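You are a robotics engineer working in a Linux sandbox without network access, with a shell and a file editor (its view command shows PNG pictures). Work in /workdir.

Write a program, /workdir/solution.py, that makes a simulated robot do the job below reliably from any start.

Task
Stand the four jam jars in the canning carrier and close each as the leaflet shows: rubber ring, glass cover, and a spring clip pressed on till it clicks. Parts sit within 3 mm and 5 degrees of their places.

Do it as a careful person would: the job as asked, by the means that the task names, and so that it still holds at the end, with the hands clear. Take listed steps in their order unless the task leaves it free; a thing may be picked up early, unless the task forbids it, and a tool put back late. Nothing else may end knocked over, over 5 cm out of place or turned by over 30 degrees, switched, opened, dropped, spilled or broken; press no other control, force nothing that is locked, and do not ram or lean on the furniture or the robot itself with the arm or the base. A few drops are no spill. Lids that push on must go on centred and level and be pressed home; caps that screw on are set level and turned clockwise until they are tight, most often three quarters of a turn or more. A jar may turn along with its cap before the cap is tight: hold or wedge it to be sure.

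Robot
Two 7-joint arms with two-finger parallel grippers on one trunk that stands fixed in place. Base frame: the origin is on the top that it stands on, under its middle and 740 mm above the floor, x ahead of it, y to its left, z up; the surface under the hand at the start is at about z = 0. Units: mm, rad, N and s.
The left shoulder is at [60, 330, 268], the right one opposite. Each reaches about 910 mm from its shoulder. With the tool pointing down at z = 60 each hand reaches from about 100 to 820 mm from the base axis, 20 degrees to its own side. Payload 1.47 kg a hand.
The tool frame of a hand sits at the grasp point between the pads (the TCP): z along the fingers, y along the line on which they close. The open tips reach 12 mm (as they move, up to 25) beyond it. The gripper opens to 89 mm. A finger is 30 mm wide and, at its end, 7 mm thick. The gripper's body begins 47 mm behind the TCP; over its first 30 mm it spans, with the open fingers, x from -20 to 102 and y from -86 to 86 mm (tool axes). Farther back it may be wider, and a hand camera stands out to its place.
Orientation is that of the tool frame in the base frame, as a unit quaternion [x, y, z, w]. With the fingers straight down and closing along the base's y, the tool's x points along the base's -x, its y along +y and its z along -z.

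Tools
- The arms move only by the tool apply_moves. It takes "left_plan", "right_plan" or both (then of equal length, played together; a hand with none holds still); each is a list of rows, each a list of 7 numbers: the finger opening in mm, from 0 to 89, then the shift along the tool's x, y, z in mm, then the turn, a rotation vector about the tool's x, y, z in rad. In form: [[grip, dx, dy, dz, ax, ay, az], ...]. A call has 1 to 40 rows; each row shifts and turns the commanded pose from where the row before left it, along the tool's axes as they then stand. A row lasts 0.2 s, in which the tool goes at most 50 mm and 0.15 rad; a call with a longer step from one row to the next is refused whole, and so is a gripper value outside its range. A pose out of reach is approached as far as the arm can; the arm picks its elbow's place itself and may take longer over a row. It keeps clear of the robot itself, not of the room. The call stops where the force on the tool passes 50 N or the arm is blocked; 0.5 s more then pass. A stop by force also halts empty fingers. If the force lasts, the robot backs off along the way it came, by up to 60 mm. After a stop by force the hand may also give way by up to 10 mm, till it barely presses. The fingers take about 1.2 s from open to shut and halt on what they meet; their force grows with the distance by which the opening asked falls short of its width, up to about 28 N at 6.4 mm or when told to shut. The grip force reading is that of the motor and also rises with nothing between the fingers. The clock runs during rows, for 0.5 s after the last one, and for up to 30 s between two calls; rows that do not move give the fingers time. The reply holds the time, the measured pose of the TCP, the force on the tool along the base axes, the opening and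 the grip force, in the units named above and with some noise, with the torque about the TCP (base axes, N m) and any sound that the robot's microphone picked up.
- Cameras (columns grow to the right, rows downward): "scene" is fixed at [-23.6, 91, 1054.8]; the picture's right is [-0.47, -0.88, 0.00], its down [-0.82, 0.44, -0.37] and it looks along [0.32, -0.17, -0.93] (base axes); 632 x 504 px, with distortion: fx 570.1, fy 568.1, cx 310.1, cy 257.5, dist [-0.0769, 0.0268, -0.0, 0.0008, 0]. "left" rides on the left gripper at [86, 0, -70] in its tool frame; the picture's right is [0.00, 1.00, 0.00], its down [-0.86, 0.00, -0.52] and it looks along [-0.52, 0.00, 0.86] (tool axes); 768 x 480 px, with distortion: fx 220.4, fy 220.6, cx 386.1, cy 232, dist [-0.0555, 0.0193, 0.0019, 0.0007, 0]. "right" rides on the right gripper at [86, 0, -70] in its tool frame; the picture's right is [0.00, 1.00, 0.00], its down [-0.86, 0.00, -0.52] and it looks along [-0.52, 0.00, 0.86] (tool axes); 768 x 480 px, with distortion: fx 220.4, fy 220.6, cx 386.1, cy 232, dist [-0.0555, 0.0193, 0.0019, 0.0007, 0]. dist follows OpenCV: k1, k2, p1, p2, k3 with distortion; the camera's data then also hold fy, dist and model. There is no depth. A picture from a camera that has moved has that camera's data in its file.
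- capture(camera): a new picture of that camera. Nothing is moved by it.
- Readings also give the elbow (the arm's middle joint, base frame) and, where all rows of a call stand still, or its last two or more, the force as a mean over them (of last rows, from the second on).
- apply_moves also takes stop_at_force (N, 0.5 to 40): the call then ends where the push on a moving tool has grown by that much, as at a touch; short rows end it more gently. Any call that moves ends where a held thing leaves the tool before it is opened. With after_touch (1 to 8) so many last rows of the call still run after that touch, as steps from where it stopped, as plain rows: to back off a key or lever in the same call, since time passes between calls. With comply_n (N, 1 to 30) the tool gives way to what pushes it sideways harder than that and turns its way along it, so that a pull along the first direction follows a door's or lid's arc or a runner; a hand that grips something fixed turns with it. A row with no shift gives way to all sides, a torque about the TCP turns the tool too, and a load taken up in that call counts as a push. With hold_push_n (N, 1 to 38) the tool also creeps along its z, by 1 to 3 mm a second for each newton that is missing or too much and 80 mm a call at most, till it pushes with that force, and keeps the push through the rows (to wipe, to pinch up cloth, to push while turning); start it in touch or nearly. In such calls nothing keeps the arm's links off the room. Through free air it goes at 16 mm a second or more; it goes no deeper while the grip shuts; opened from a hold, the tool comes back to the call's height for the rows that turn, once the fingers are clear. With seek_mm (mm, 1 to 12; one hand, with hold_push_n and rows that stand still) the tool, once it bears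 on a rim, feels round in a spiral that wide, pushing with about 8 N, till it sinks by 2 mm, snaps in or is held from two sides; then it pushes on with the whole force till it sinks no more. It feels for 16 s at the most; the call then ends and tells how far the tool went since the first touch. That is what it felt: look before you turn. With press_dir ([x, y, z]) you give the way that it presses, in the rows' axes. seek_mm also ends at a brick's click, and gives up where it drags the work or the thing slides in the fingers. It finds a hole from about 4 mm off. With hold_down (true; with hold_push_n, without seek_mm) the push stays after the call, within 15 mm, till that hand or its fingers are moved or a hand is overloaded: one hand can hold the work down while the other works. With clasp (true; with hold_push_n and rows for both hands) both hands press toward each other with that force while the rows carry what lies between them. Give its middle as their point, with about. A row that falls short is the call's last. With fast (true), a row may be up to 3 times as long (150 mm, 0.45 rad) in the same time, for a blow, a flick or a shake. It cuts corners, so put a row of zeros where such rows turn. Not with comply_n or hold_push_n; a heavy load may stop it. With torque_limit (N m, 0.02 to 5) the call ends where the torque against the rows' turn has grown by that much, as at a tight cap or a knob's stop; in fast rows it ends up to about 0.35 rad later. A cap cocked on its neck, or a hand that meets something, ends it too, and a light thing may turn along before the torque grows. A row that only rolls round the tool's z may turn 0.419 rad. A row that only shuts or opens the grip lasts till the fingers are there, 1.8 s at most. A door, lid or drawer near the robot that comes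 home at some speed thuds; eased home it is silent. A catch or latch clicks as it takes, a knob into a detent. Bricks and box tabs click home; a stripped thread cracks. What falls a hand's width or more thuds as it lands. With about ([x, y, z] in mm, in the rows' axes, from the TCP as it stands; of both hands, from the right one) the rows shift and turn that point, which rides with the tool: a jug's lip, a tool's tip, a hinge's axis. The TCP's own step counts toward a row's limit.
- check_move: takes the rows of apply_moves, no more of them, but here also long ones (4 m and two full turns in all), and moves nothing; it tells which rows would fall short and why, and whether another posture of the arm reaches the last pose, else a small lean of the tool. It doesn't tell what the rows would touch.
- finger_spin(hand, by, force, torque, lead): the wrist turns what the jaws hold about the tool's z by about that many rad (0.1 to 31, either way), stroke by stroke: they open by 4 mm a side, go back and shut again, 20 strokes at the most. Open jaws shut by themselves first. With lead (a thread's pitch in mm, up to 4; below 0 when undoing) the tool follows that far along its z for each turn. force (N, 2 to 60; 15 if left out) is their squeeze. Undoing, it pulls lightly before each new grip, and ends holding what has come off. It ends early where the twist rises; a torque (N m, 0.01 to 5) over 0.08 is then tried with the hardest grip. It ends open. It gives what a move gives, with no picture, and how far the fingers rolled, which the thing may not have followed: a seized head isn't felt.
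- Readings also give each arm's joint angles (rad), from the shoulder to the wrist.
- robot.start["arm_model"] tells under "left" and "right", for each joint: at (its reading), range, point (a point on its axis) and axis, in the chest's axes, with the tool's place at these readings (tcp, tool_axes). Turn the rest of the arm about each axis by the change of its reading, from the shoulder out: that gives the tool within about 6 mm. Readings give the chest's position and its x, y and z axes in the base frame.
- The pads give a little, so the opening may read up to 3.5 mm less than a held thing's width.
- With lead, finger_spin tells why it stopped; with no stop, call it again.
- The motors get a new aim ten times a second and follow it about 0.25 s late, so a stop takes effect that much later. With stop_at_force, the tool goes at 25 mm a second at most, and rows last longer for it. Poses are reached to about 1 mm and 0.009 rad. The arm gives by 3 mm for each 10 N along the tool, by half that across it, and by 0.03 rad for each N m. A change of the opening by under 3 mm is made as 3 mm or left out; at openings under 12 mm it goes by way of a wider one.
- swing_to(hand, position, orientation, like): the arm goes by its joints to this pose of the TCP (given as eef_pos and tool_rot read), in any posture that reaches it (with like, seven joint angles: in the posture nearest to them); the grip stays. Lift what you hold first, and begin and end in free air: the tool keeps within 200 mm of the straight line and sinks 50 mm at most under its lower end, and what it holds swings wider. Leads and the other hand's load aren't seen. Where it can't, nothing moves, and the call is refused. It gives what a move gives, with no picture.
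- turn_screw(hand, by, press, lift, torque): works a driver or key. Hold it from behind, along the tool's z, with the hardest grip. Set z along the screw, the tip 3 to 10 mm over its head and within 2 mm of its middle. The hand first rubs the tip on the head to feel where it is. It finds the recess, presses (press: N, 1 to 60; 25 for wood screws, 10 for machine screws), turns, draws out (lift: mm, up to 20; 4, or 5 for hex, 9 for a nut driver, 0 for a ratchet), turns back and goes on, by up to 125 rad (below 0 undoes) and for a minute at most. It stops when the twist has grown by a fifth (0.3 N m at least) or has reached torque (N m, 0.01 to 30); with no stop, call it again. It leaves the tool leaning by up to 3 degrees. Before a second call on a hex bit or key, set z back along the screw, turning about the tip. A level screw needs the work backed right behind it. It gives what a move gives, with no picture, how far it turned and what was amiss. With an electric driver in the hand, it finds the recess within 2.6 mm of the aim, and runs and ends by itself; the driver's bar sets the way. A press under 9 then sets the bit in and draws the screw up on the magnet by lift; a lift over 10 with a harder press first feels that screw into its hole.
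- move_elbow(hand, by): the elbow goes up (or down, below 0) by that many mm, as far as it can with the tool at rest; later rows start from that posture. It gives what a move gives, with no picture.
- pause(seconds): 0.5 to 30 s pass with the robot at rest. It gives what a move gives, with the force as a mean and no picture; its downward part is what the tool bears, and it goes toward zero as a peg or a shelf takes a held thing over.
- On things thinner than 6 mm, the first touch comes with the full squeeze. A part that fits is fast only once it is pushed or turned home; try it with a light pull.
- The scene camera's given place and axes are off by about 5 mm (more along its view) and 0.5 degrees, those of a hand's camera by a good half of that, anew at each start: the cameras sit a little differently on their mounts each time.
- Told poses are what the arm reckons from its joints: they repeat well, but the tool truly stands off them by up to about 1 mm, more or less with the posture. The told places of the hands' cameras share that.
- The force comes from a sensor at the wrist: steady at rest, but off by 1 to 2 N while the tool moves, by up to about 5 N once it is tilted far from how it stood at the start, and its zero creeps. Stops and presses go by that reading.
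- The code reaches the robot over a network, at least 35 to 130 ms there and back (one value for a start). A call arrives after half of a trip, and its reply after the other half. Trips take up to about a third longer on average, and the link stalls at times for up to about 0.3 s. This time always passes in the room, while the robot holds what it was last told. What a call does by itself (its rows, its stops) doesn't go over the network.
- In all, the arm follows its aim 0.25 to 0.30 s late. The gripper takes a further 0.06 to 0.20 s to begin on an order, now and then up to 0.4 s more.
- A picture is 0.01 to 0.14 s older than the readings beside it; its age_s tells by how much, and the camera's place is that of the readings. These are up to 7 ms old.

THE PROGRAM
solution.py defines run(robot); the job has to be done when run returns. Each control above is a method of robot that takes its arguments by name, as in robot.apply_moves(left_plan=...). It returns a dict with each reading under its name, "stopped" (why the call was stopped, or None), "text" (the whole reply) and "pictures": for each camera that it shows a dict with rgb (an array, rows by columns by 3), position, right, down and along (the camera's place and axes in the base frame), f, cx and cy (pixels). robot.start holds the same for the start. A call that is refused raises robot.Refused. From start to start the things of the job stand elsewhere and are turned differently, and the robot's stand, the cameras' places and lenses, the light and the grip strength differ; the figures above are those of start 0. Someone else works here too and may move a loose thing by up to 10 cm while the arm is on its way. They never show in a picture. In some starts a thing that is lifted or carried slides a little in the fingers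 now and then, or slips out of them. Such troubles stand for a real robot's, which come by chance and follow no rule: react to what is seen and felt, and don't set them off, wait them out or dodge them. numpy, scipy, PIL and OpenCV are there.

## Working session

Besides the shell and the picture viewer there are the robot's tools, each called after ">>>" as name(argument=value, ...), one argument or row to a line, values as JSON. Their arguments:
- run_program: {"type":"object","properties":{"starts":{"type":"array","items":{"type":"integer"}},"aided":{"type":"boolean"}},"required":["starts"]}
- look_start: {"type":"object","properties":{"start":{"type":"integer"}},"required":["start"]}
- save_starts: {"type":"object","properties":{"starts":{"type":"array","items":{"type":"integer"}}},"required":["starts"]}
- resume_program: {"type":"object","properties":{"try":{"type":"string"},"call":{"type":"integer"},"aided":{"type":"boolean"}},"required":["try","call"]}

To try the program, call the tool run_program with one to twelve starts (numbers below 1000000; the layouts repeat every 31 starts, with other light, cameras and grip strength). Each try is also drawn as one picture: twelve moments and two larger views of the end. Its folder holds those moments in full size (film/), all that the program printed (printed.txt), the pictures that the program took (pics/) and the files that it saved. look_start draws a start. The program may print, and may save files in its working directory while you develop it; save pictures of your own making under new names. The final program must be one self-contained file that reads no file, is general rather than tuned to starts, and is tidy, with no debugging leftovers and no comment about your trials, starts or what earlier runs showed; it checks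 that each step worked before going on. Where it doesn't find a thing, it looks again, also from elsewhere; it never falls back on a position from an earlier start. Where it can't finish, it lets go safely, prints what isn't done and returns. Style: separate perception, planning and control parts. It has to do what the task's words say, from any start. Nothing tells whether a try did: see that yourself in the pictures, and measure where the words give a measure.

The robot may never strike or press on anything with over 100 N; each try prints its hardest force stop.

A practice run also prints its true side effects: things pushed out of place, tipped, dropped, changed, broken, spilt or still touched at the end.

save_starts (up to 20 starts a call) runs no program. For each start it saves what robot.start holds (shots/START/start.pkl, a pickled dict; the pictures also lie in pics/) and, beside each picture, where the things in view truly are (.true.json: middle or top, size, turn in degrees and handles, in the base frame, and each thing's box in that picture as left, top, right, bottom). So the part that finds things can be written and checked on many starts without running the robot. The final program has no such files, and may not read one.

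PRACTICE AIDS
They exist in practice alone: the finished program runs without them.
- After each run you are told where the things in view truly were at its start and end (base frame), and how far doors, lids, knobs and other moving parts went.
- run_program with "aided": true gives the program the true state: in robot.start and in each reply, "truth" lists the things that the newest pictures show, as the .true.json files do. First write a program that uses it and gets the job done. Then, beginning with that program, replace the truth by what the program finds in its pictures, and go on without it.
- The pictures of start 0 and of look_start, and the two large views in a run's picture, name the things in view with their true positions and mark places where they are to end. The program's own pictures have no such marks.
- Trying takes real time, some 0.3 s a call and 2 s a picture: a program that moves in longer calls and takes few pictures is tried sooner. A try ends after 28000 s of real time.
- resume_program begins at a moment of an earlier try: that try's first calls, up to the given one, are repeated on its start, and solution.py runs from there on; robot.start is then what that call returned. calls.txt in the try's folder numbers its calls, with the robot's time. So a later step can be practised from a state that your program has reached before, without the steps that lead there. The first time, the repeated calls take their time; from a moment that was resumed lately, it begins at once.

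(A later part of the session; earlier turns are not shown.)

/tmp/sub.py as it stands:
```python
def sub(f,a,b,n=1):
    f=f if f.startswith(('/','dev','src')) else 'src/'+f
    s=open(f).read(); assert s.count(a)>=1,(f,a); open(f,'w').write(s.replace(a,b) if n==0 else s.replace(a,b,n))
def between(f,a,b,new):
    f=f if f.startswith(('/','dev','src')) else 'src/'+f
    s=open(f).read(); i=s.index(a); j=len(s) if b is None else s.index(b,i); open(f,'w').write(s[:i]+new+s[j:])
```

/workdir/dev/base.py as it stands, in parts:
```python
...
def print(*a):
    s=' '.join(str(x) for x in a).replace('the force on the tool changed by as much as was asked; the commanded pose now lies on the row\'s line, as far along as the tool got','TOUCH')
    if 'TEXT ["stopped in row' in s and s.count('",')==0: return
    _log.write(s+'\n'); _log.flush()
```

```bash
cd /workdir; cat /tmp/t31.py /tmp/t21.py /tmp/t22.py /tmp/t32.py; cat dev/off.py dev/live.py dev/hooks.py dev/score.py
```

```text
exec(open('/workdir/dev/off.py').read())
MOUTH=round_edge(18, 74.7, ANY_COLOUR, drop=4.7, sense=-1)
for s,c in CARRIERS.items():
    r=plain(f'034_start{s}',c); out=[]
    for a,b in zip(r.N,r.N[1:]):
        if b-a>20 and 140<r.T[b][2,3]<165 and apart(r.T[b],r.carrier)<120:
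            v=r.V(b,20); g=r.T[b]@shift(41); 
            k=min((r.carrier@shift(x,y) for x,y in POCKETS),key=lambda p:apart(p,g))
            if apart(k,g)>22 or apart(k,r.T[b])<20: continue
            g=shift(*k[:2,3],73)@spin(heading(r.T[b])); p=measure([v],RING,g,8,15)
            if p is None: out.append(f'{b}:none'); continue
            j,sc=fit([v],MOUTH,shift(*p[:2,3],5),(5,5,0,0,0,0)); out.append('%d: %.1f (%.1f)'%(b,apart(j,p),apart(p,k)))
    print(s,*out,sep='  ',flush=True)
for name in runs('029*')+runs('030*')+runs('031*'):
    r=Run(name); N=pickle.load(open(f'/workdir/runs/{name}/notes.pkl','rb')); out=[]
    for n in N:
        if n['kind']=='RING' and n['seated'] and n['nv']==1 and n['what']=='see ' and n['truth'] and n['guess'][2,3]>60 and n['leeway'][0]==8:
            v=r.view(r.R[n['rec']]); j,sc=fit([v],MOUTH,shift(*n['pose'][:2,3],5),(5,5,0,0,0,0)); out.append('%.1f'%apart(j,n['pose'])+('*%d'%n['truth']['tilt'] if n['truth']['tilt'] else ''))
    print(name,*out,flush=True)
exec(open('/workdir/dev/off.py').read())
C=[]
for name in runs('029*')+runs('030*')+runs('031*'):
    r=Run(name); N=pickle.load(open(f'/workdir/runs/{name}/notes.pkl','rb')); seen=set()
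    for n in N:
        if n['kind']=='RING' and n['seated'] and n['nv']>=3 and n['what']=='see ' and n['truth'] and n['guess'][2,3]>60 and n['score']>0.3 and n['rec'] not in seen and n['leeway'][0]>=8:
            seen.add(n['rec']); V=[r.view(x) for x in r.R[n['rec']-n['nv']+1:n['rec']+1]]; t=n['truth']
            C.append((name[-3:]+':%d'%n['rec'],V,n['pose'],t['tilt'],t['centre']))
r=Plain('034_start209',[(56,60,63),(72,76,80)],(167,156,92))
g=shift(123,197,73)@spin(heading(r.carrier)+90)
for ns in [(352,356,360),(408,411,415),(484,487,491),(572,575,580)]:
    V=[r.V(n,20) for n in ns]; C.append(('209:%d'%ns[0],V,measure(V,RING,g,8,15),0,None))
O=SEATED_OUTLINES[RING]
for name,V,ring,tilt,c in C:
    guess, _ = max((fit(V, O, ring @ spin(side) @ dipped(0, 0, 11) @ spin(-side), (5, 5, 0, 0, 0, 0)) for side in range(0, 360, 60)), key=lambda found: found[1])
    leaning, s = fit(V, O, turn_to_tab(V, guess), (3, 3, 3, 8, 8, 8))
    level,s0=fit(V,O,ring,(3,3,3,0,0,8))
    free,s1=fit(V,O,ring,(3,3,3,8,8,8))
    print(name,len(V),'tilt',tilt,c and c[2],'| lean %.1f z %.1f s %.3f | level z %.1f s %.3f | free lean %.1f z %.1f s %.3f'%(lean(leaning),leaning[2,3],s,level[2,3],s0,lean(free),free[2,3],s1),flush=True)
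src=open('/tmp/t21.py').read().split("O=SEATED")[0]; exec(src)
MOUTH=round_edge(18, 74.7, ANY_COLOUR, drop=4.7, sense=-1)
M2=np.vstack([MOUTH,round_edge(20.6, 74.3, ANY_COLOUR, drop=2.5)])
ims=[]
for name,V,ring,tilt,c in C:
    out=[]
    for W in (V[:1],V):
        rg=measure(W,RING,ring,8,15)
        for O in (MOUTH,JAR_TOP):
            j,s=fit(W,O,shift(*ring[:2,3],5),(5,5,0,0,0,0)); out.append('%.1f(%.2f)'%(apart(j,rg),s))
        if W is V and (tilt or len(ims)<8): j,s=fit(W,MOUTH,shift(*ring[:2,3],5),(5,5,0,0,0,0)); ims+=[overlay(v,MOUTH,j,f=3,half=50) for v in V[:2]]
    print(name,'tilt',tilt,*out,flush=True)
grid(ims,4,'/workdir/view/a.png')
import sys,glob,pickle,re,numpy as np
from scipy.spatial.transform import Rotation
np.set_printoptions(precision=2,suppress=True)
for kind in ('jar','cover'):
  rows=[]
  for d in sorted(glob.glob('/workdir/runs/02[4-9]*')+glob.glob('/workdir/runs/03[013]*')):
    try: R={r['n']:r for r in pickle.load(open(d+'/rec.pkl','rb'))}
    except Exception: continue
    n=0; first=None
    for l in open(d+'/log.txt'):
        w=l.split()
        if w and w[0].isdigit() and w[1]=='capture':
            n=int(w[0]); first=first or n
        if w[:1]==['HIGH']: first=None
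        if w[:2] in(['PLACED',kind],['ASKEW',kind]) and first:
            r=R[first]; T=r['truth']
            if not T: continue
            C=[t for t in T if 'carrier' in t['name']]
            if not C: continue
            C=C[0]; a=np.radians(C['yaw']); Rm=np.array([[np.cos(a),-np.sin(a)],[np.sin(a),np.cos(a)]])
            tool=np.array(r['state'][r['cam']+'_eef_pos'][:2]); M=Rotation.from_quat(r['state'][r['cam']+'_tool_rot']).as_matrix(); y=M[:2,1]/np.linalg.norm(M[:2,1]); x=np.array([-y[1],y[0]])
            S=[t for t in T if {'jar':'jam'}.get(kind,kind) in t['name'] and t['centre'][2]>40]
            if not S: continue
            t=min(S,key=lambda t:np.linalg.norm(t['centre'][:2]-tool))
            J=min([j for j in T if 'jam' in j['name']],key=lambda j:np.linalg.norm(np.subtract(j['centre'],t['centre'])[:2]))
            def off(t):
                p=Rm.T@(np.array(t['centre'][:2])-C['centre'][:2]); o=Rm@(p-42.7*np.sign(p)); return o@x,o@y
            rows.append((*off(t),*off(J),r['cam']=='left',np.degrees(np.arcsin(M[2,0])),int(d.split('/')[-1][:3])))
  A=np.array(rows); print(kind,len(A),'mean',A[:,:4].mean(0),'sd',A[:,:4].std(0),'rel jar sd',(A[:,:2]-A[:,2:4]).std(0))
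  for h in (0,1): B=A[A[:,4]==h]; print('  hand',h,len(B),B[:,:2].mean(0),B[:,:2].std(0))
  for lo,hi in ((-90,-5),(-5,5),(5,90)): B=A[(A[:,5]>lo)&(A[:,5]<hi)]; print('  tilt',lo,hi,len(B),B[:,:2].mean(0) if len(B) else '')
  for k in np.unique(A[:,6]): B=A[A[:,6]==k]; print('  run',k,len(B),B[:,:2].mean(0),B[:,:2].std(0))
exec(open('/workdir/dev/env.py').read())
import json
class Plain:
    "views of a run without hooks"
    def __init__(s,run,cal,carrier):
        s.run=run; s.F={}
        for f in glob.glob(f'/workdir/runs/{run}/pics/*_[lr]*.png'):
            n=int(os.path.basename(f).split('_')[0]); s.F[n if n else os.path.basename(f)[4:-4]]=f
        s.cam={}
        for h in HANDS:
            p=s.pic(h); y,d,al=(np.array(p[k]) for k in ('right','down','along'))
            a=np.arctan2(0.52,0.86); x=-np.cos(a)*d-np.sin(a)*al; z=-np.sin(a)*d+np.cos(a)*al
            tool=rigid(np.array(p['position'])-86*x+70*z,Rotation.from_matrix(np.c_[x,y,z]))
            s.cam[h]=HandCamera(p,tool)
        first=sorted(k for k in s.F if isinstance(k,int))[:12]
        learn_bench_colour([s.V(n) for n in first])
        s.carrier=shift(*carrier[:2])@spin(carrier[2])
        for ns in cal:
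            c=calibrate([s.V(n) for n in ns],s.carrier); print('cal',None if c is None else (c[:2,3],round(heading(c),1)))
            if c is not None: s.carrier=c
    def pic(s,n):
        f=s.F[n]; p=json.load(open(f[:-3]+'json')); p['rgb']=cv2.imread(f)[...,::-1]; return p
    def V(s,n,width=88):
        p=s.pic(n); cam=s.cam['left' if 'left' in s.F[n] else 'right']
        v=View(p,cam,placed_balls(told_pose(p)@inv(cam.mount),hand_balls(width))); v.bgr=p['rgb'][...,::-1].copy(); return v
def say(p): return None if p is None else '(%.1f %.1f %.1f | %.1f tilt %.1f)'%(*p[:3,3],heading(p),np.degrees(np.arccos(min(1,p[2,2]))))
CARRIERS={206:(271,-209,5),207:(271,-4,-18),208:(165,-156,169),209:(167,156,92),210:(223,49,93),211:(269,-35,-5),212:(253,141,147),213:(190,-19,86),214:(331,41,-179),215:(210,52,-9),216:(239,-79,-95),217:(243,-74,-159)}
def plain(run,carrier):
    r=Plain(run,[],carrier); r.N=sorted(k for k in r.F if isinstance(k,int)); r.T={}
    for n in r.N:
        p=json.load(open(r.F[n][:-3]+'json')); r.T[n]=told_pose(p)@inv(r.cam['left' if 'left' in r.F[n] else 'right'].mount)
    for h in HANDS:
        ns=[n for n in r.N[:26] if h in r.F[n] and abs(r.T[n][2,3]-160)<3][:3]
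        c=calibrate([r.V(n) for n in ns],r.carrier)
        if c is not None: r.carrier=c
    return r
_run=run; SPY=None; _NOTES=[]; _KN=('JAR','RING','COVER','CLIP','LYING_CLIP','CARRIER','UPTURNED_COVER','UPTURNED_CLIP','LYING_JAR'); _QUIET=[0]
def _near(kind,pose):
    T=[t for t in SPY.truth or [] if {'ring':'sealing'}.get(kind.name,kind.name) in t['name']]
    return min(T,key=lambda t:np.linalg.norm(np.array(t['centre'])-_centre(kind,pose)),default=None)
def _centre(kind,pose): return carry(pose,[{JAR:(0,0,37.5),LYING_JAR:(0,0,27),RING:(-4,0,1.5),COVER:(0,0,6),UPTURNED_COVER:(0,0,6),LYING_CLIP:(-18.5,0,7),CLIP:(0,0,18.5),UPTURNED_CLIP:(0,0,18.5),CARRIER:(0,0,32.5)}[kind]])[0]
_fit=fit
def fit(views,outline,guess,leeway):
    pose,score=_fit(views,outline,guess,leeway)
    ks=[k for k in OUTLINES if OUTLINES[k] is outline or SEATED_OUTLINES[k] is outline]
    if ks and not _QUIET[0] and views:
        kind=ks[0]; what='see ' if not leeway[2] else 'tip ' if any(leeway[3:5]) else 'wide' if leeway[2]>3 else 'hand'; d=inv(guess)@pose; t=_near(kind,pose)
        e='' if t is None else 'err %s'%np.round(_centre(kind,pose)-t['centre'],1).tolist()+(' yaw %.0f'%wrap(heading(pose)-t['yaw'],90) if kind.turns!=ANY_TURN else '')+(' tilt %s'%t['tilt'] if t['tilt'] else '')
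        log('   ',what,kind.name,'s',score,'d',d[:3,3].round(1),Rotation.from_matrix(d[:3,:3]).as_rotvec(degrees=True).round(1)[1:],e)
        _NOTES.append(dict(what=what,kind=[k for k in _KN if globals()[k] is kind][0],seated=outline is not OUTLINES[kind],rec=len(_REC)-1,guess=guess,pose=pose,score=score,nv=len(views),leeway=leeway,truth=t)); pickle.dump(_NOTES,open('notes.pkl','wb'))
    return pose,score
def _wrap(cls,name):
    def deco(f):
        old=getattr(cls,name); setattr(cls,name,lambda *a,**k:f(old,*a,**k))
    return deco
@_wrap(Job,'find_loose_parts')
def _(old,job,views,*a):
    _QUIET[0]=1; r=old(job,views,*a); _QUIET[0]=0; w=job.world
    log('STOCK',r,[(t.kind.name+'S'*(t.kind is CLIP)+'U'*(t.kind is UPTURNED_CLIP)+'L'*(t.kind is LYING_JAR),*t.middle.round().astype(int).tolist(),int(t.pose[2,3]),round(heading(t.pose))) for t in w.loose],'carrier',w.carrier.pose[:2,3],heading(w.carrier.pose),'leaflet',getattr(w.room,'foot',np.eye(4))[:2,3])
    pickle.dump({h:x.camera.correction for h,x in job.arms.items()},open('cal.pkl','wb')); SPY.tag='work'; return r
@_wrap(Job,'next_move')
def _(old,job,*a):
    t=time.process_time(); m=old(job,*a)
    log('MOVE',m.hand,m.pick.target.kind.name+'U'*(m.pick.target.kind in(UPTURNED_CLIP,UPTURNED_COVER,LYING_JAR)),m.pick.pose[:3,3].round(),'->','seat' if m.place.target.stack is not None else 'spot',m.place.pose[:3,3].round(),'tilt',round(180-lean(m.grip.hold)),'w',m.grip.width,'cost',m.cost,'cpu',time.process_time()-t)
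    return m
@_wrap(Planner,'next_move')
def _(old,p,*a):
    m=old(p,*a)
    if not m: log('NOMOVE',[(t.kind.name,t.middle.round().tolist()) for t in a[0]])
    return m
@_wrap(Job,'examine')
def _(old,job,arm,part,*a):
    k=lambda:[n for n in _KN if globals()[n] is part.kind][0]; was=k(),part.middle.round(); q=_QUIET[0]; _QUIET[0]=0; r=old(job,arm,part,*a); _QUIET[0]=q
    log('EXAM',*was,'->',*((k(),part.middle.round(),'z',part.pose[2,3],'lean',lean(part.pose)) if r else ['nothing'])); return r
@_wrap(Trouble,'__init__')
def _(old,e,*a): old(e,*a); log('TROUBLE',*a or ['moved'])
@_wrap(Job,'inspect')
def _(old,job,arm,place):
    n=len(place.stack); want=place.pose; old(job,arm,place); r=True
    if len(place.stack)>n: p=place.stack[-1].pose; log('PLACED',place.kind.name,(inv(want)@p)[:2,3],wrap(heading(p)-heading(want)))
    else: log('ASKEW' if r else 'ABSENT',place.kind.name)
    return r
@_wrap(Arm,'glide')
def _(old,a,goal,*b,**k):
    r=old(a,goal,*b,**k)
    if not r: log('      aim',(a.pose[:3,3]-goal[:3,3]).round(1),np.degrees(np.linalg.norm(Rotation.from_matrix((inv(goal)@a.pose)[:3,:3]).as_rotvec())))
    return r
@_wrap(Arm,'set_down')
def _(old,a,*b,**k):
    r=old(a,*b,**k); log('HIGH',a.kind.name,r); return r
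@_wrap(Arm,'press')
def _(old,a):
    n=len(SPY.forces); r=old(a); log('PRESS',a.clicked,'max',max(SPY.forces[n:])); return r
@_wrap(Arm,'_take')
def _(old,a,r):
    SPY.forces.append(r[a.hand+'_contact_force'][2]); return old(a,r)
def run(robot):
    global SPY
    SPY=Spy(robot); SPY.tag='survey'; SPY.forces=[]; pickle.dump({k:v for k,v in robot.start.items() if k!='pictures'},open('start.pkl','wb'))
    try: _run(SPY)
    except Exception: log(traceback.format_exc()); print(traceback.format_exc()[-600:])
    log('END cpu',time.process_time())
_find_stray=find_stray
def find_stray(views,kind,world):
    n=len(_REC); t=time.process_time(); found=_find_stray(views,kind,world); pose=found and found.pose
    pickle.dump(dict(n=n,nv=len(views),kind=kind.name,carrier=world.carrier.pose,stacks=[[(p.kind.name,p.pose) for p in s] for s in world.stacks],
        loose=[([k for k in _KN if globals()[k] is p.kind][0],p.pose,p.stack is not None) for p in world.loose],bench=[v.camera.bench_colour for v in views][:1]),open(f'stray{n}.pkl','wb'))
    t2=None if pose is None else _near(kind,pose)
    log('STRAY',kind.name,n,len(views),'cpu',time.process_time()-t,*(['none'] if pose is None else [_centre(kind,pose),'lean',lean(pose),'truth',t2 and (t2['centre'],t2['tilt'])])); return found
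@_wrap(EdgeCloud,'search')
def _(old,c,wire):
    r=old(c,wire); log('   cloud',r[1],r[0][:3,3]); return r
@_wrap(Planner,'rescue')
def _(old,p,part):
    t=time.process_time(); m=old(p,part); log('RESCUE',*([m.hand,'w',m.grip.width,'lean',180-lean(m.pick.hover),'cost',m.cost] if m else ['none']),'cpu',time.process_time()-t); return m
@_wrap(Arm,'grasp')
def _(old,a,*b):
    r=old(a,*b); log('GRASP',r,a.width); return r
_measure_tab=measure_tab
def measure_tab(views,ring):
    p=_measure_tab(views,ring); t=_near(RING,p); log('TAB',heading(p),'was',heading(ring),'truth',t and wrap(t['yaw']+90,180)); return p
@_wrap(Job,'true_up')
def _(old,job):
    global FAIR_FIT
    keep=FAIR_FIT
    if os.path.exists('/workdir/dev/force_true_up'): FAIR_FIT=(3,2.8)
    log('TRUEUP want',wrap(heading(job.world.carrier.pose)+job.world.tab_turn,180)); old(job); FAIR_FIT=keep
    if SPY.truth is not None:
        job.arm(job.planner.working).look_around(job.world.carrier.middle,190,(0,))
        log('AFTER',[(t['name'][-4:],np.round(t['centre'][:2]).astype(int).tolist(),round(wrap(t['yaw']+90,180),1)) for t in SPY.truth if t['name'][-4:] in('ring','clip')])

# ---- development hooks ----
import os, pickle, time, sys, json, builtins, traceback
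_log=open('log.txt','w'); _t0=time.time(); _REC=[]; TRUTH={}
def log(*a):
    _log.write(' '.join(str(np.round(x,2).tolist()) if isinstance(x,(np.ndarray,float,np.floating)) else str(x) for x in a)+'\n'); _log.flush()
class Spy:
    "records the calls and keeps the truth"
    def __init__(s,r): s.r=r; s.start=r.start; s.Refused=r.Refused; s.n=0; s.state=r.start; s.tag=''; s.truth=r.start.get('truth')
    def __getattr__(s,name):
        f=getattr(s.r,name)
        def g(**k):
            s.n+=1
            try: L=f(**k)
            except s.Refused as e: log(s.n,name,'REFUSED',e,k); raise
            if name=='capture':
                s.truth=L.get('truth'); _REC.append(dict(n=s.n,cam=k['camera'],tag=s.tag,truth=s.truth,state={a:b for a,b in s.state.items() if a not in('pictures','arm_model','truth','text')}))
                pickle.dump(_REC,open('rec.pkl','wb')); log(s.n,'capture',k['camera'],s.tag)
            elif 't' in L:
                s.state=L; h=k.get('hand') or ('left' if 'left_plan' in k else 'right')
                x=''
                if name=='swing_to': x=f"dq {np.abs(np.array(L[h+'_joint angles'])-k['like']).max():.2f} q {L[h+'_joint angles']}"
                log(s.n,name[:5],h[0],L[h+'_eef_pos'],'F',L[h+'_contact_force'],'w',L[h+'_grip_width'],L[h+'_gripper_force'],'t',L['t'],round(time.time()-_t0),x,('STOP '+L['stopped'][:120]) if L['stopped'] else '',L.get('heard',''))
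            return L
        return g
def from_truth(t):
    x,y,z=t['centre']; n=t['name']; a=t['yaw']; z0=t['foot_top_z'][0]
    if 'carrier' in n: return Thing(CARRIER,shift(x,y)@spin(a))
    if 'jar' in n: return Thing(JAR,shift(x,y,z0))
    if 'cover' in n: return Thing(COVER,shift(x,y,z0))
    if 'sealing' in n: return Thing(RING,shift(x,y,z0)@spin(a+90)@shift(4))
    if 'clip' in n: return Thing(LYING_CLIP,shift(x,y,0)@spin(a+90)@shift(18.5))
class HullRoom:
    def __init__(s,things,m=200):
        pts=np.array([t.pose[:2,3] for t in things]+[(60,330),(60,-330),(-200,330),(-200,-330)],np.float32)
        from scipy.spatial import ConvexHull
        s.m=m; s.eq=ConvexHull(pts).equations; s.rings=np.array([t.pose[:2,3] for t in things if t.kind is RING])
    def gaps(s,b): return s.m-(b[...,:2]@s.eq[:,:2].T+s.eq[:,2]).max(-1)-b[...,3]
    def bare_around(s,p): return np.minimum(40-(p@s.eq[:,:2].T+s.eq[:,2]).max(-1), np.abs(p[:,None]-s.rings).max(-1).min(1)-42)
def start_number(): return int(os.getcwd().split('start')[-1])
def shots_truth(i):
    out={}
    for c in ('scene','left','right'):
        for t in json.load(open(f'/workdir/shots/{i%31}/pics/000_{c}.true.json'))['things']: out[(t['name'],tuple(t['centre']))]=t
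    return list(out.values())
def note(*a): pass
def lean(pose): return np.degrees(np.arccos(np.clip(pose[..., 2, 2], -1, 1)))
"score.py PAT: offsets at the last capture that shows the parts (aided runs)"
import sys,glob,pickle,numpy as np
def wrap(a,p): return (a+p/2)%p-p/2
for d in sorted(glob.glob('/workdir/runs/'+sys.argv[1])):
    try: R=pickle.load(open(d+'/rec.pkl','rb'))
    except Exception: continue
    T=R[-1]['truth'] or []
    C=[t for t in T if 'carrier' in t['name']]
    if not C: continue
    c=np.array(C[0]['centre'][:2]); a=np.radians(C[0]['yaw']); Rm=np.array([[np.cos(a),-np.sin(a)],[np.sin(a),np.cos(a)]])
    out={}
    for t in T:
        p=Rm.T@(np.array(t['centre'][:2])-c)
        if t is C[0] or np.abs(p).max()>70 or t['centre'][2]<40: continue
        q=p-42.7*np.sign(p); n=t['name'].split()[-1]
        if n=='ring': q[1]-=4.5*np.sign(q[1])
        out.setdefault(n,[]).append('%.1f'%np.hypot(*q)+('/%d'%wrap(t['yaw']-C[0]['yaw'],180) if n in('ring','clip') else '')+('t%d'%t['tilt'] if t['tilt'] else ''))
    print(d.split('/')[-1],'  '.join(k+' '+' '.join(v) for k,v in out.items()))
```

```bash
cd /workdir; cat dev/sub.py; grep -n "def misfit" -A6 src/*.py; grep -n "def beside" -A6 src/*.py; grep -n "def apart" -A4 src/*.py; ls runs | tail -40; f=$(ls -d runs/031* | head -1); grep -n "HIGH jar" $f/log.txt | head -3; awk '/HIGH jar/{c++} c==1' $f/log.txt | tail -60 | cut -c1-150
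```

```text
def sub(f,a,b,n=1):
    f=f if f.startswith(('/','dev','src')) else '/workdir/src/'+f+'.py'*(not f.endswith('.py'))
    s=open(f).read(); assert s.count(a)>=1,(f,a); open(f,'w').write(s.replace(a,b) if n==0 else s.replace(a,b,n))
def between(f,a,b,new):
    f=f if f.startswith(('/','dev','src')) else '/workdir/src/'+f+'.py'*(not f.endswith('.py'))
    s=open(f).read(); i=s.index(a); j=len(s) if b is None else s.index(b,i); open(f,'w').write(s[:i]+new+s[j:])
src/a_geometry.py:76:def misfit(a, b):
src/a_geometry.py-77-    """How far two upright poses are apart, and by how much their headings differ."""
src/a_geometry.py-78-    return apart(a, b), abs(wrap(heading(a) - heading(b)))
src/a_geometry.py-79-
src/a_geometry.py-80-
src/a_geometry.py-81-def beside(pose, x, y=0.0):
src/a_geometry.py-82-    """A pose moved on the level along its own x and y."""
src/a_geometry.py:81:def beside(pose, x, y=0.0):
src/a_geometry.py-82-    """A pose moved on the level along its own x and y."""
src/a_geometry.py-83-    return shift(*spin(heading(pose))[:2, :2] @ (x, y)) @ pose
src/a_geometry.py-84-
src/a_geometry.py-85-
src/a_geometry.py-86-def circle(radius, z, count=72):
src/a_geometry.py-87-    angles = np.linspace(0, 2 * np.pi, count, endpoint=False)
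src/a_geometry.py:71:def apart(a, b):
src/a_geometry.py-72-    """Distance between two poses as seen from above."""
src/a_geometry.py-73-    return float(np.hypot(*(a[:2, 3] - b[:2, 3])))
src/a_geometry.py-74-
src/a_geometry.py-75-
028_start161
028_start166
029_start157
029_start159
029_start161
029_start166
030_start157
030_start159
030_start161
030_start170
030_start171
030_start172
031_start170
031_start171
031_start172
031_start173
032_start200
032_start201
032_start202
032_start203
032_start204
032_start205
033_start170
033_start171
033_start172
033_start173
033_start174
033_start175
034_start206
034_start207
034_start208
034_start209
034_start210
034_start211
034_start212
034_start213
034_start214
034_start215
034_start216
034_start217
109:HIGH jar -1.37
171:HIGH jar -0.4
232:HIGH jar -1.08
88 apply l [509.0, 165.1, 170.2] F [-0.8, -0.3, 0.7] w 77.9 0.1 t 150.6 206   
      aim [-0.4, -1.1, 1.2] 0.24
89 capture left work
    see  jar s 0.26 d [-12.0, -7.4, 0.0] [0.0, 0.0] err [1.3, 17.3, 10.5] tilt 90
90 swing l [461.9, 194.3, 199.8] F [0.0, -0.2, 0.3] w 77.9 0.1 t 154.3 210 dq 0.01 q [0.335, -0.117, -0.007, 2.257, -0.005, 1.004, 0.007]  
91 apply l [462.0, 194.1, 199.7] F [0.0, -0.2, 0.3] w 77.9 0.1 t 155.3 210   
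92 capture left near0
LYING [{'name': 'fresh jam jar', 'centre': [514.0, 153.0, 27.0], 'size': [54.0, 54.0, 75.0], 'yaw': 10.0, 'tilt': 90, 'foot_top_z': [-10.0, 64.0]}]
93 swing l [484.4, 119.1, 173.5] F [-0.5, 0.0, 0.1] w 77.9 0.2 t 157.6 213 dq 0.09 q [0.377, 0.077, 0.086, 2.114, -0.005, 0.955, 1.316]  
94 apply l [484.7, 119.2, 173.8] F [-0.3, -0.5, 0.4] w 77.9 0.1 t 158.6 213   
95 capture left near0
96 swing l [472.4, 169.4, 174.4] F [0.1, -0.5, 0.1] w 77.9 0.1 t 160.9 216 dq 0.06 q [0.307, -0.028, 0.063, 2.236, 0.002, 0.93, -0.005]  
97 apply l [472.4, 169.2, 174.5] F [0.0, -0.4, 0.0] w 77.9 0.1 t 161.8 217   
98 capture left near0
99 swing l [515.2, 197.9, 174.4] F [-0.1, -0.6, 0.2] w 77.9 0.1 t 164.2 219 dq 0.04 q [0.244, 0.073, 0.037, 2.114, 0.0, 0.953, -1.311]  
100 apply l [514.9, 197.8, 174.3] F [-0.1, -0.4, 0.1] w 77.9 0.1 t 165.2 220   
101 capture left near0
TOPPLE left [190.0, 210.0] 45.0
102 apply l [514.9, 197.8, 174.3] F [-0.2, -0.5, 0.0] w 77.9 0.1 t 167.8 224   
103 swing l [444.6, 263.2, 169.1] F [0.1, 0.0, 0.6] w 77.9 0.0 t 169.9 225 dq 0.02 q [0.155, -0.187, 0.014, 2.421, 0.009, 0.909, -0.098]  
104 apply l [445.1, 263.3, 169.1] F [0.1, -0.1, 0.2] w 77.9 0.1 t 170.9 226   
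105 capture left work
    see  jar s 0.47 d [-0.0, 1.2, 0.0] [0.0, -0.0] err [1.1, 0.2, -0.5]
106 apply l [444.7, 264.3, 103.2] F [-0.1, -0.3, 0.1] w 77.9 0.1 t 174.4 229   
      aim [-0.4, 0.1, 0.1] 0.33
107 capture left work
    see  jar s 0.46 d [0.4, -0.1, 0.0] [0.0, -0.0] err [1.4, -0.0, -0.5]
108 apply l [445.4, 264.5, 64.2] F [-0.2, -0.3, 0.0] w 77.9 0.1 t 176.7 232   
      aim [-0.0, 0.5, 0.1] 0.33
109 capture left work
    see  jar s 0.44 d [0.3, 0.2, 0.0] [0.0, -0.0] err [1.7, 0.1, -0.5]
110 apply l [445.5, 264.6, 64.2] F [-0.1, -0.1, 0.1] w 54.0 27.8 t 178.3 234   
GRASP True 54.0
111 apply l [445.7, 264.2, 169.1] F [-0.1, -0.5, -2.4] w 54.0 27.5 t 180.5 236   
      aim [0.3, 0.2, -0.0] 0.26
112 capture left work
    hand jar s 0.49 d [0.0, 0.5, 0.2] [0.0, -0.0] err [1.8, -1.1, 0.4]
    wide jar s 0.49 d [0.2, 0.5, 0.2] [0.0, -0.0] err [2.0, -1.1, 0.4]
    tip  jar s 0.5 d [-0.5, 0.7, 1.6] [3.3, -0.0] err [3.5, -1.3, 1.8]
113 swing l [260.9, 169.6, 153.6] F [-0.2, -0.3, -2.4] w 54.0 27.9 t 183.1 241 dq 0.04 q [0.84, -0.377, 0.042, 2.623, -0.244, 1.229, 1.222]  
114 swing l [179.1, 199.0, 169.9] F [-0.4, 0.1, -2.7] w 54.0 28.0 t 185.3 243 dq 0.06 q [1.543, -0.569, 0.056, 2.831, -0.508, 1.536, 2.562]  
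115 apply l [179.1, 199.3, 170.1] F [-0.6, 0.1, -2.5] w 54.0 27.6 t 186.3 244   
116 capture left work
    hand jar s 0.53 d [-0.1, 0.2, -0.3] [-0.0, 0.0] err [0.8, 0.1, -0.1] tilt 47
    wide jar s 0.53 d [-0.4, 0.1, -0.5] [-0.0, 0.0] err [0.9, 0.1, -0.5] tilt 47
    tip  jar s 0.53 d [-0.3, 0.1, -0.5] [-0.4, 0.0] err [0.8, -0.0, -0.6] tilt 47
117 apply l [179.8, 199.5, 73.9] F [-0.7, 0.0, -2.3] w 54.0 28.0 t 191.1 249   
      aim [-0.1, 0.6, 1.4] 0.26
118 apply l [179.8, 198.8, 72.5] F [-0.7, 0.1, -2.4] w 54.0 27.9 t 191.9 250   
      aim [-0.1, -0.1, 1.5] 0.26
119 apply l [179.8, 198.9, 70.7] F [-0.6, 0.0, -2.5] w 54.0 27.7 t 192.6 250   
      aim [-0.1, 0.0, 1.2] 0.26
120 apply l [179.8, 199.5, 68.7] F [-0.6, -0.2, -2.3] w 54.0 28.0 t 193.5 251   
      aim [-0.1, 0.6, 0.7] 0.31
121 apply l [179.9, 199.4, 68.2] F [-0.7, -0.2, -2.3] w 54.0 28.4 t 194.2 252   
      aim [0.0, 0.5, 1.7] 0.26
122 apply l [179.9, 199.6, 66.6] F [-0.5, -0.3, -2.4] w 54.0 28.1 t 195.0 253   
      aim [0.0, 0.7, 1.6] 0.18
123 apply l [179.7, 198.8, 65.1] F [-0.4, 0.1, -2.3] w 54.0 27.5 t 195.8 253   
      aim [-0.2, -0.1, 1.6] 0.26
```

```bash
cd /workdir; f=$(ls -d runs/030* | sed -n 2p); for k in jar cover; do grep -n "HIGH $k" $f/log.txt | head -3; n=$(grep -n "HIGH $k" $f/log.txt | sed -n 2p | cut -d: -f1); sed -n "$((n-45)),$((n+8))p" $f/log.txt | cut -c1-130; done
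```

```text
139:HIGH jar -0.48
218:HIGH jar -0.41
297:HIGH jar -0.17
    tip  jar s 0.52 d [-0.4, 0.0, -0.3] [-0.4, 0.0] err [-0.6, -0.0, -0.7]
    see  carrier s 0.37 d [-0.8, 1.1, 0.0] [0.0, 0.2] err [-1.1, -1.2, -0.5] yaw -0
116 apply l [244.8, -126.3, 101.3] F [0.0, 0.2, -3.0] w 54.0 28.2 t 187.1 306   
      aim [0.6, 0.0, -1.6] 0.22
117 capture left work
    hand jar s 0.51 d [-0.1, 0.0, -0.1] [0.0, -0.0] err [-0.6, -0.8, -0.6]
    wide jar s 0.51 d [-0.4, -0.0, -0.3] [0.0, -0.0] err [-0.8, -0.5, -0.8]
    tip  jar s 0.52 d [0.1, -0.3, 0.3] [0.6, -0.0] err [-0.7, -1.5, -0.3]
    see  carrier s 0.37 d [0.0, -0.1, 0.0] [0.0, 0.0] err [-1.0, -1.2, -0.5] yaw -0
118 apply l [244.8, -126.7, 96.8] F [-0.1, 0.1, -2.6] w 54.0 27.8 t 188.7 310   
      aim [0.4, -0.3, -1.1] 0.25
119 apply l [243.9, -125.9, 91.9] F [-0.4, 0.3, -2.7] w 54.0 27.9 t 189.5 311   
      aim [-0.3, 0.1, -1.0] 0.25
120 apply l [244.6, -126.4, 90.4] F [-0.4, 0.3, -2.7] w 54.0 28.2 t 190.3 313   
      aim [0.3, -0.4, -1.0] 0.25
121 apply l [244.5, -126.5, 88.8] F [-0.1, 0.5, -3.0] w 54.0 27.8 t 191.1 314   
      aim [0.4, -0.7, -1.1] 0.25
122 apply l [244.4, -126.1, 87.8] F [-0.2, 0.1, -2.9] w 54.0 28.0 t 191.9 315   
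      aim [0.4, -0.6, -0.6] 0.25
123 apply l [243.7, -125.8, 85.9] F [-0.3, 0.0, -2.8] w 54.0 27.3 t 192.8 316   
      aim [-0.2, -0.4, -1.0] 0.25
124 apply l [244.7, -126.4, 84.8] F [-0.3, 0.0, -2.8] w 54.0 28.0 t 193.6 317   
      aim [0.6, -0.9, -0.6] 0.25
125 apply l [244.2, -126.4, 83.6] F [1.4, -0.7, -2.8] w 54.0 28.3 t 194.4 318   
      aim [0.3, -1.1, -0.3] 0.25
126 apply l [244.0, -126.1, 82.0] F [2.0, -1.4, -2.3] w 54.0 28.0 t 195.3 320   
      aim [0.1, -1.0, -0.4] 0.32
127 apply l [244.1, -126.1, 79.9] F [0.7, -0.7, -2.8] w 54.0 27.6 t 196.2 321   
      aim [0.1, -1.1, -1.0] 0.22
128 apply l [244.1, -126.0, 78.9] F [0.6, -0.3, -2.6] w 54.0 27.8 t 197.0 323   
      aim [0.1, -1.0, -0.5] 0.22
129 apply l [244.2, -126.0, 77.0] F [0.3, 0.0, -2.8] w 54.0 28.3 t 197.8 324   
      aim [0.1, -1.1, -0.9] 0.22
130 apply l [244.2, -126.1, 75.3] F [0.1, 0.1, -2.5] w 54.0 27.8 t 198.7 325   
      aim [0.1, -1.2, -1.1] 0.22
131 apply l [244.1, -125.9, 74.3] F [0.0, 0.1, -2.5] w 54.0 28.0 t 199.5 327   
      aim [0.0, -1.0, -0.6] 0.22
132 apply l [244.4, -125.8, 72.4] F [-0.1, 0.1, -2.7] w 54.0 28.3 t 200.3 328   
      aim [0.3, -0.9, -1.0] 0.25
133 apply l [244.1, -126.0, 71.6] F [0.3, -0.2, -2.9] w 54.0 28.1 t 201.1 329   
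      aim [0.1, -1.0, -0.3] 0.25
134 apply l [244.3, -125.9, 69.7] F [0.0, -0.2, -2.7] w 54.0 27.4 t 202.0 331   
      aim [0.3, -0.9, -0.7] 0.25
135 apply l [244.4, -126.4, 69.5] F [-0.3, 0.2, 0.8] w 54.0 28.3 t 202.8 332   
      aim [0.4, -1.4, 0.6] 0.25
HIGH jar -0.41
136 apply l [243.7, -125.8, 68.3] F [-0.2, 0.3, -0.1] w 78.4 0.1 t 204.4 333   
137 apply l [244.3, -125.1, 172.8] F [-0.1, 0.0, -0.1] w 78.4 0.0 t 206.6 335   
      aim [0.3, -0.1, -1.1] 0.3
138 capture left work
    see  jar s 0.47 d [1.5, -0.6, 0.0] [0.0, 0.0] err [-0.5, -0.9, -0.5]
PLACED jar [1.5, -0.6] 0.0
MOVE left jar [514.0, 129.0, 0.0] -> seat [330.0, -120.0, 5.0] tilt 0 w 54 cost 0.85 cpu 0.4
139 apply l [244.3, -125.1, 172.4] F [-0.1, 0.2, -0.2] w 78.4 0.0 t 208.2 338   sed: invalid option -- '4'
Usage: sed [OPTION]... {script-only-if-no-other-script} [input-file]...

  -n, --quiet, --silent
                 suppress automatic printing of pattern space
      --debug
                 annotate program execution
  -e script, --expression=script
                 add the script to the commands to be executed
  -f script-file, --file=script-file
                 add the contents of script-file to the commands to be executed
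  --follow-symlinks
                 follow symlinks when processing in place
  -i[SUFFIX], --in-place[=SUFFIX]
                 edit files in place (makes backup if SUFFIX supplied)
  -l N, --line-length=N
                 specify the desired line-wrap length for the 'l' command
  --posix
                 disable all GNU extensions.
  -E, -r, --regexp-extended
                 use extended regular expressions in the script
                 (for portability use POSIX -E).
  -s, --separate
                 consider files as separate rather than as a single,
                 continuous long stream.
      --sandbox
                 operate in sandbox mode (disable e/r/w commands).
  -u, --unbuffered
                 load minimal amounts of data from the input files and flush
                 the output buffers more often
  -z, --null-data
                 separate lines by NUL characters
      --help     display this help and exit
      --version  output version information and exit

If no -e, --expression, -f, or --file option is given, then the first
non-option argument is taken as the sed script to interpret.  All
remaining arguments are names of input files; if no input files are
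specified, then the standard input is read.

GNU sed home page: <https://www.gnu.org/software/sed/>.
General help using GNU software: <https://www.gnu.org/gethelp/>.
```

```bash
cd /workdir; python3 /tmp/t32.py; python3 dev/score.py '03[013]*'; python3 dev/score.py '02[89]*'; ls runs/034_start210 runs/033_start170; cat dev/t_bias.py | head -30
```

```text
jar 208 mean [-0.09 -0.1  -0.09 -0.1 ] sd [0.95 0.81 0.95 0.81] rel jar sd [0. 0.]
  hand 0 45 [-0.09 -0.02] [0.88 0.88]
  hand 1 163 [-0.09 -0.12] [0.97 0.79]
  tilt -90 -5 3 [ 0.33 -0.15]
  tilt -5 5 194 [-0.09 -0.1 ]
  tilt 5 90 11 [-0.22 -0.04]
  run 24.0 32 [0.02 0.03] [1.05 0.77]
  run 25.0 32 [ 0.05 -0.2 ] [1.03 0.77]
  run 26.0 32 [-0.4  -0.13] [0.9  0.85]
  run 27.0 32 [-0.03  0.03] [0.89 0.76]
  run 29.0 18 [ 0.07 -0.11] [0.92 0.98]
  run 30.0 24 [ 0.2  -0.15] [0.94 0.78]
  run 31.0 14 [-0.17 -0.08] [0.76 0.84]
  run 33.0 24 [-0.46 -0.2 ] [0.76 0.79]
cover 102 mean [0.58 0.28 0.36 0.16] sd [1.3  1.14 0.86 0.83] rel jar sd [0.71 0.76]
  hand 0 55 [0.7  0.48] [1.25 0.94]
  hand 1 47 [0.43 0.04] [1.34 1.3 ]
  tilt -90 -5 8 [-0.58  0.47]
  tilt -5 5 93 [0.67 0.26]
  tilt 5 90 1 [ 0.99 -0.  ]
  run 24.0 34 [0.63 0.32] [1.13 1.24]
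  run 25.0 33 [1.08 0.44] [1.3 1.1]
  run 26.0 19 [-0.26 -0.22] [0.97 1.02]
  run 27.0 16 [0.42 0.43] [1.42 0.98]
030_start157 jar 1.1 1.2 0.4 0.4  ring 1.6/0 0.8/0 1.2/1 0.2/0
030_start159 jar 1.4 1.2 1.4 0.9  ring 1.8/0 1.3/0 2.9/0 2.7/0
030_start161 jar 1.7 0.8 1.9 0.4  ring 1.2/1 2.3/0 1.0/0 2.2/1
030_start170 jar 0.8 1.8 1.0 0.2
030_start171 jar 0.6 1.4 1.9 0.6
030_start172 jar 1.0 0.4 1.8 1.1
031_start170 jar 1.2 0.8 1.3
031_start171 jar 0.4 0.6 1.9 1.6
031_start172 jar 1.8 1.1 0.6
031_start173 jar 1.1 0.6 1.1 1.2
033_start170 jar 2.1 1.0 0.8 0.2
033_start171 jar 0.4 1.1 1.6 1.6
033_start172 jar 1.1 1.2 1.1 0.6
033_start173 jar 1.6 1.8 1.1 0.4
033_start174 jar 1.1 1.1 1.2 1.2
033_start175 jar 1.1 1.8 0.3 1.2
028_start157 
028_start159 
028_start161 
028_start166 
029_start157 jar 1.6 0.4 1.2 2.4  ring 1.0/0 1.8/2 3.6/0 2.9/-2t15
029_start159 jar 1.5 0.8 0.6 0.8  ring 1.2/3 3.0/0 8.9/3t22 0.1/0
029_start161 jar 1.7 0.4 1.9 1.3  ring 1.8/0 2.6/0 1.8/-1 2.4/1
029_start166 jar 0.4 0.8 1.3 1.3  ring 0.4/0 1.3/-3 2.9/0 2.8/0
runs/033_start170:
cal.pkl
calls.txt
film
film.png
log.txt
notes.pkl
pics
printed.txt
rec.pkl
solution.py
start.pkl

runs/034_start210:
calls.txt
film
film.png
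pics
printed.txt
solution.py
import sys,glob,pickle,re,numpy as np
from scipy.spatial.transform import Rotation
np.set_printoptions(precision=2,suppress=True,linewidth=170)
NAME=dict(jar='jam jar',ring='sealing',cover='cover')
rows={}
for d in sorted(sum((glob.glob('/workdir/runs/'+p) for p in sys.argv[1:]),[])):
    R={r['n']:r for r in pickle.load(open(d+'/rec.pkl','rb'))}
    L=open(d+'/log.txt').read().split('\n'); caps=[]; errs=[]
    for i,l in enumerate(L):
        w=l.split()
        if not w: continue
        if w[0]=='MOVE': tilt=int(w[w.index('tilt')+1]); nudges=0
        if w[0]=='HIGH': nudges+=1; first=len(caps); ne=len(errs)
        if len(w)>1 and w[1]=='capture': caps.append(int(w[0]))
        m=re.match(r'\s+(see|hand) +(\w+) s .* err (\[.*?\])',l)
        if m: errs.append((m[1],m[2],np.array(eval(m[3]))))
        if w[0] in('PLACED','ASKEW') and w[1] in NAME:
            r=R[caps[first]]; T=r['truth']; h=r['cam']; M=Rotation.from_quat(r['state'][h+'_tool_rot']).as_matrix(); p=np.array(r['state'][h+'_eef_pos'])
            y=M[:2,1]/np.linalg.norm(M[:2,1]); x=np.array([-y[1],y[0]]); x*=np.sign(x@M[:2,0]); B=np.array([x,y])
            C=[t for t in T if 'carrier' in t['name']]
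            S=[t for t in T if NAME[w[1]] in t['name'] and t['centre'][2]>40]
            if not C or not S: continue
            t=min(S,key=lambda t:np.linalg.norm(t['centre'][:2]-p[:2])); 
            if w[1]=='ring': t=min(S,key=lambda t:np.linalg.norm(t['centre'][:2]-p[:2]+x*42))
            c=np.array(C[0]['centre'][:2]); a=np.radians(C[0]['yaw']); Rm=np.array([[np.cos(a),-np.sin(a)],[np.sin(a),np.cos(a)]])
            q=Rm.T@(np.array(t['centre'][:2])-c); off=q-42.7*np.sign(q)
            if w[1]=='ring': off[1]-=4.5*np.sign(off[1])
            J=min([t for t in T if 'jam jar' in t['name']],key=lambda u:np.linalg.norm(np.array(u['centre'][:2])-t['centre'][:2]))
            jq=Rm.T@(np.array(J['centre'][:2])-c); joff=jq-42.7*np.sign(jq)
            eh=[e[2][:2] for e in errs[:ne] if e[0]=='hand'][-1]; es=[e[2][:2] for e in errs[:ne] if e[0]=='see'][-1]; ea=errs[ne][2][:2]
```

```bash
cd /workdir; cat > /tmp/t40.py <<'E'
import glob,re,numpy as np
np.set_printoptions(precision=2,suppress=True,linewidth=170)
src=open('/tmp/t32.py').read().split("  for h in")[0]
src+="  print(np.histogram(np.hypot(A[:,0],A[:,1]),np.arange(0,5.1,.5))[0], np.histogram(np.hypot(*(A[:,:2]-A[:,2:4]).T),np.arange(0,5.1,.5))[0])\n"
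exec(src)
out=[]
for d in sorted(glob.glob('/workdir/runs/02[4-9]*')+glob.glob('/workdir/runs/03[013]*')):
    try: L=open(d+'/log.txt').read().split('\n')
    except Exception: continue
    seq=[]
    for i,l in enumerate(L):
        w=l.split()
        if len(w)>1 and w[1]=='capture': seq=[]
        m=re.match(r'\d+ apply \w (\[.*?\]) F (\[.*?\])',l)
        if m: seq.append(eval(m[1])+eval(m[2]))
        if w[:2]==['HIGH','jar'] and len(seq)>10:
            S=np.array(seq); F=np.hypot(*(S[:,3:5]-S[:3,3:5].mean(0)).T)[:-1]; k=F.argmax()
            out.append((F[k],S[k,2]-S[-1,2],F[-1]))
O=np.array(out); print(len(O),(O[:,0]>1).mean(),(O[:,0]>1.5).mean()); print(O[O[:,0]>1].T)
E
python3 /tmp/t40.py
```

```text
jar 208 mean [-0.09 -0.1  -0.09 -0.1 ] sd [0.95 0.81 0.95 0.81] rel jar sd [0. 0.]
[23 56 72 49  7  1  0  0  0  0] [208   0   0   0   0   0   0   0   0   0]
cover 102 mean [0.58 0.28 0.36 0.16] sd [1.3  1.14 0.86 0.83] rel jar sd [0.71 0.76]
[ 5 15 19 31 17 12  3  0  0  0] [12 37 52  0  1  0  0  0  0  0]
234 0.4658119658119658 0.3418803418803419
[[ 1.41  2.77  3.08  3.08  3.08  1.48  1.01  1.15  1.44  1.09  2.63  2.71  2.51  2.91  2.86  2.69  2.37  3.67  1.67  1.2   1.41  3.05  3.06  1.09  1.77  3.16  2.37
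   1.65  2.67  2.77  2.3   2.38  1.89  2.49  1.44  3.23  3.23  2.8   1.32  2.68  2.25  2.25  1.34  3.65  2.37  3.16  3.16  3.16  3.16  1.32  2.82  1.39  1.3   2.65
   1.81  2.31  2.55  2.79  1.7   1.01  2.71  2.71  2.1   2.94  1.02  1.82  1.02  1.87  2.82  2.29  2.74  1.1   1.96  2.61  1.73  1.01  2.65  3.38  2.72  2.72  2.72
   2.72  2.72  3.11  3.43  3.43  3.43  3.43  3.43  3.43  3.43  1.55  1.39  2.12  1.81  2.25  1.63  1.46  1.08  2.32  2.82  2.23  1.23  2.82  1.08  1.47  1.3   1.05
   1.15]
 [ 0.6   1.   -2.2  -0.8  10.7   0.3   0.5   2.8  13.8  13.2  15.1  13.4  11.2   0.1  16.2  15.7   3.6   9.    0.5  12.9   2.5   0.5  10.8  13.6  15.5  10.9   7.5
  12.5  -0.7  16.1  -1.   16.2   2.6   9.2   7.4  -0.3  15.    4.5  14.    7.5  -1.2  15.1  13.5  14.1  11.4   0.1  -0.3  -1.   15.1  -0.1  10.   13.8  11.    6.
  12.7  15.1  16.1   3.4  12.4  10.8   0.1  15.4   2.5  11.6   4.5  15.7  15.4  12.3  12.5   2.7  15.3   8.4   3.    8.8   9.4   3.5  -0.7   0.3  -0.9   0.   -1.5
   0.5  -0.6   6.4   0.2   0.    0.2   0.    0.1   0.2   0.2  12.7  13.6  12.6  14.5  15.2  16.1  13.4  13.7  16.1  15.1  13.3  13.3  15.1  13.2  13.4  13.5   7.5
  15.1 ]
 [ 1.41  1.22  0.25  1.76  2.29  1.48  0.24  0.77  0.14  0.39  0.64  0.73  0.67  2.91  0.21  0.95  0.24  2.77  0.73  0.24  0.09  3.05  0.12  0.27  0.24  1.61  0.66
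   0.32  1.1   0.37  1.32  0.33  0.63  1.    0.03  0.9   0.55  0.47  0.32  2.3   0.58  0.4   0.27  0.38  1.61  1.72  0.35  0.13  1.32  1.32  0.21  0.33  0.33  1.56
   0.45  0.11  0.55  0.71  1.62  0.47  0.9   0.45  0.4   0.38  0.54  0.59  0.36  0.31  0.53  1.74  0.36  0.36  0.43  0.81  0.27  0.26  1.13  3.38  2.31  2.18  1.04
   2.26  1.29  2.68  0.52  0.47  0.64  0.17  0.2   0.48  0.21  0.98  0.1   0.2   0.09  0.13  0.18  0.3   0.22  0.4   0.37  0.41  0.25  0.93  0.07  0.67  0.67  0.66
   0.39]]
```

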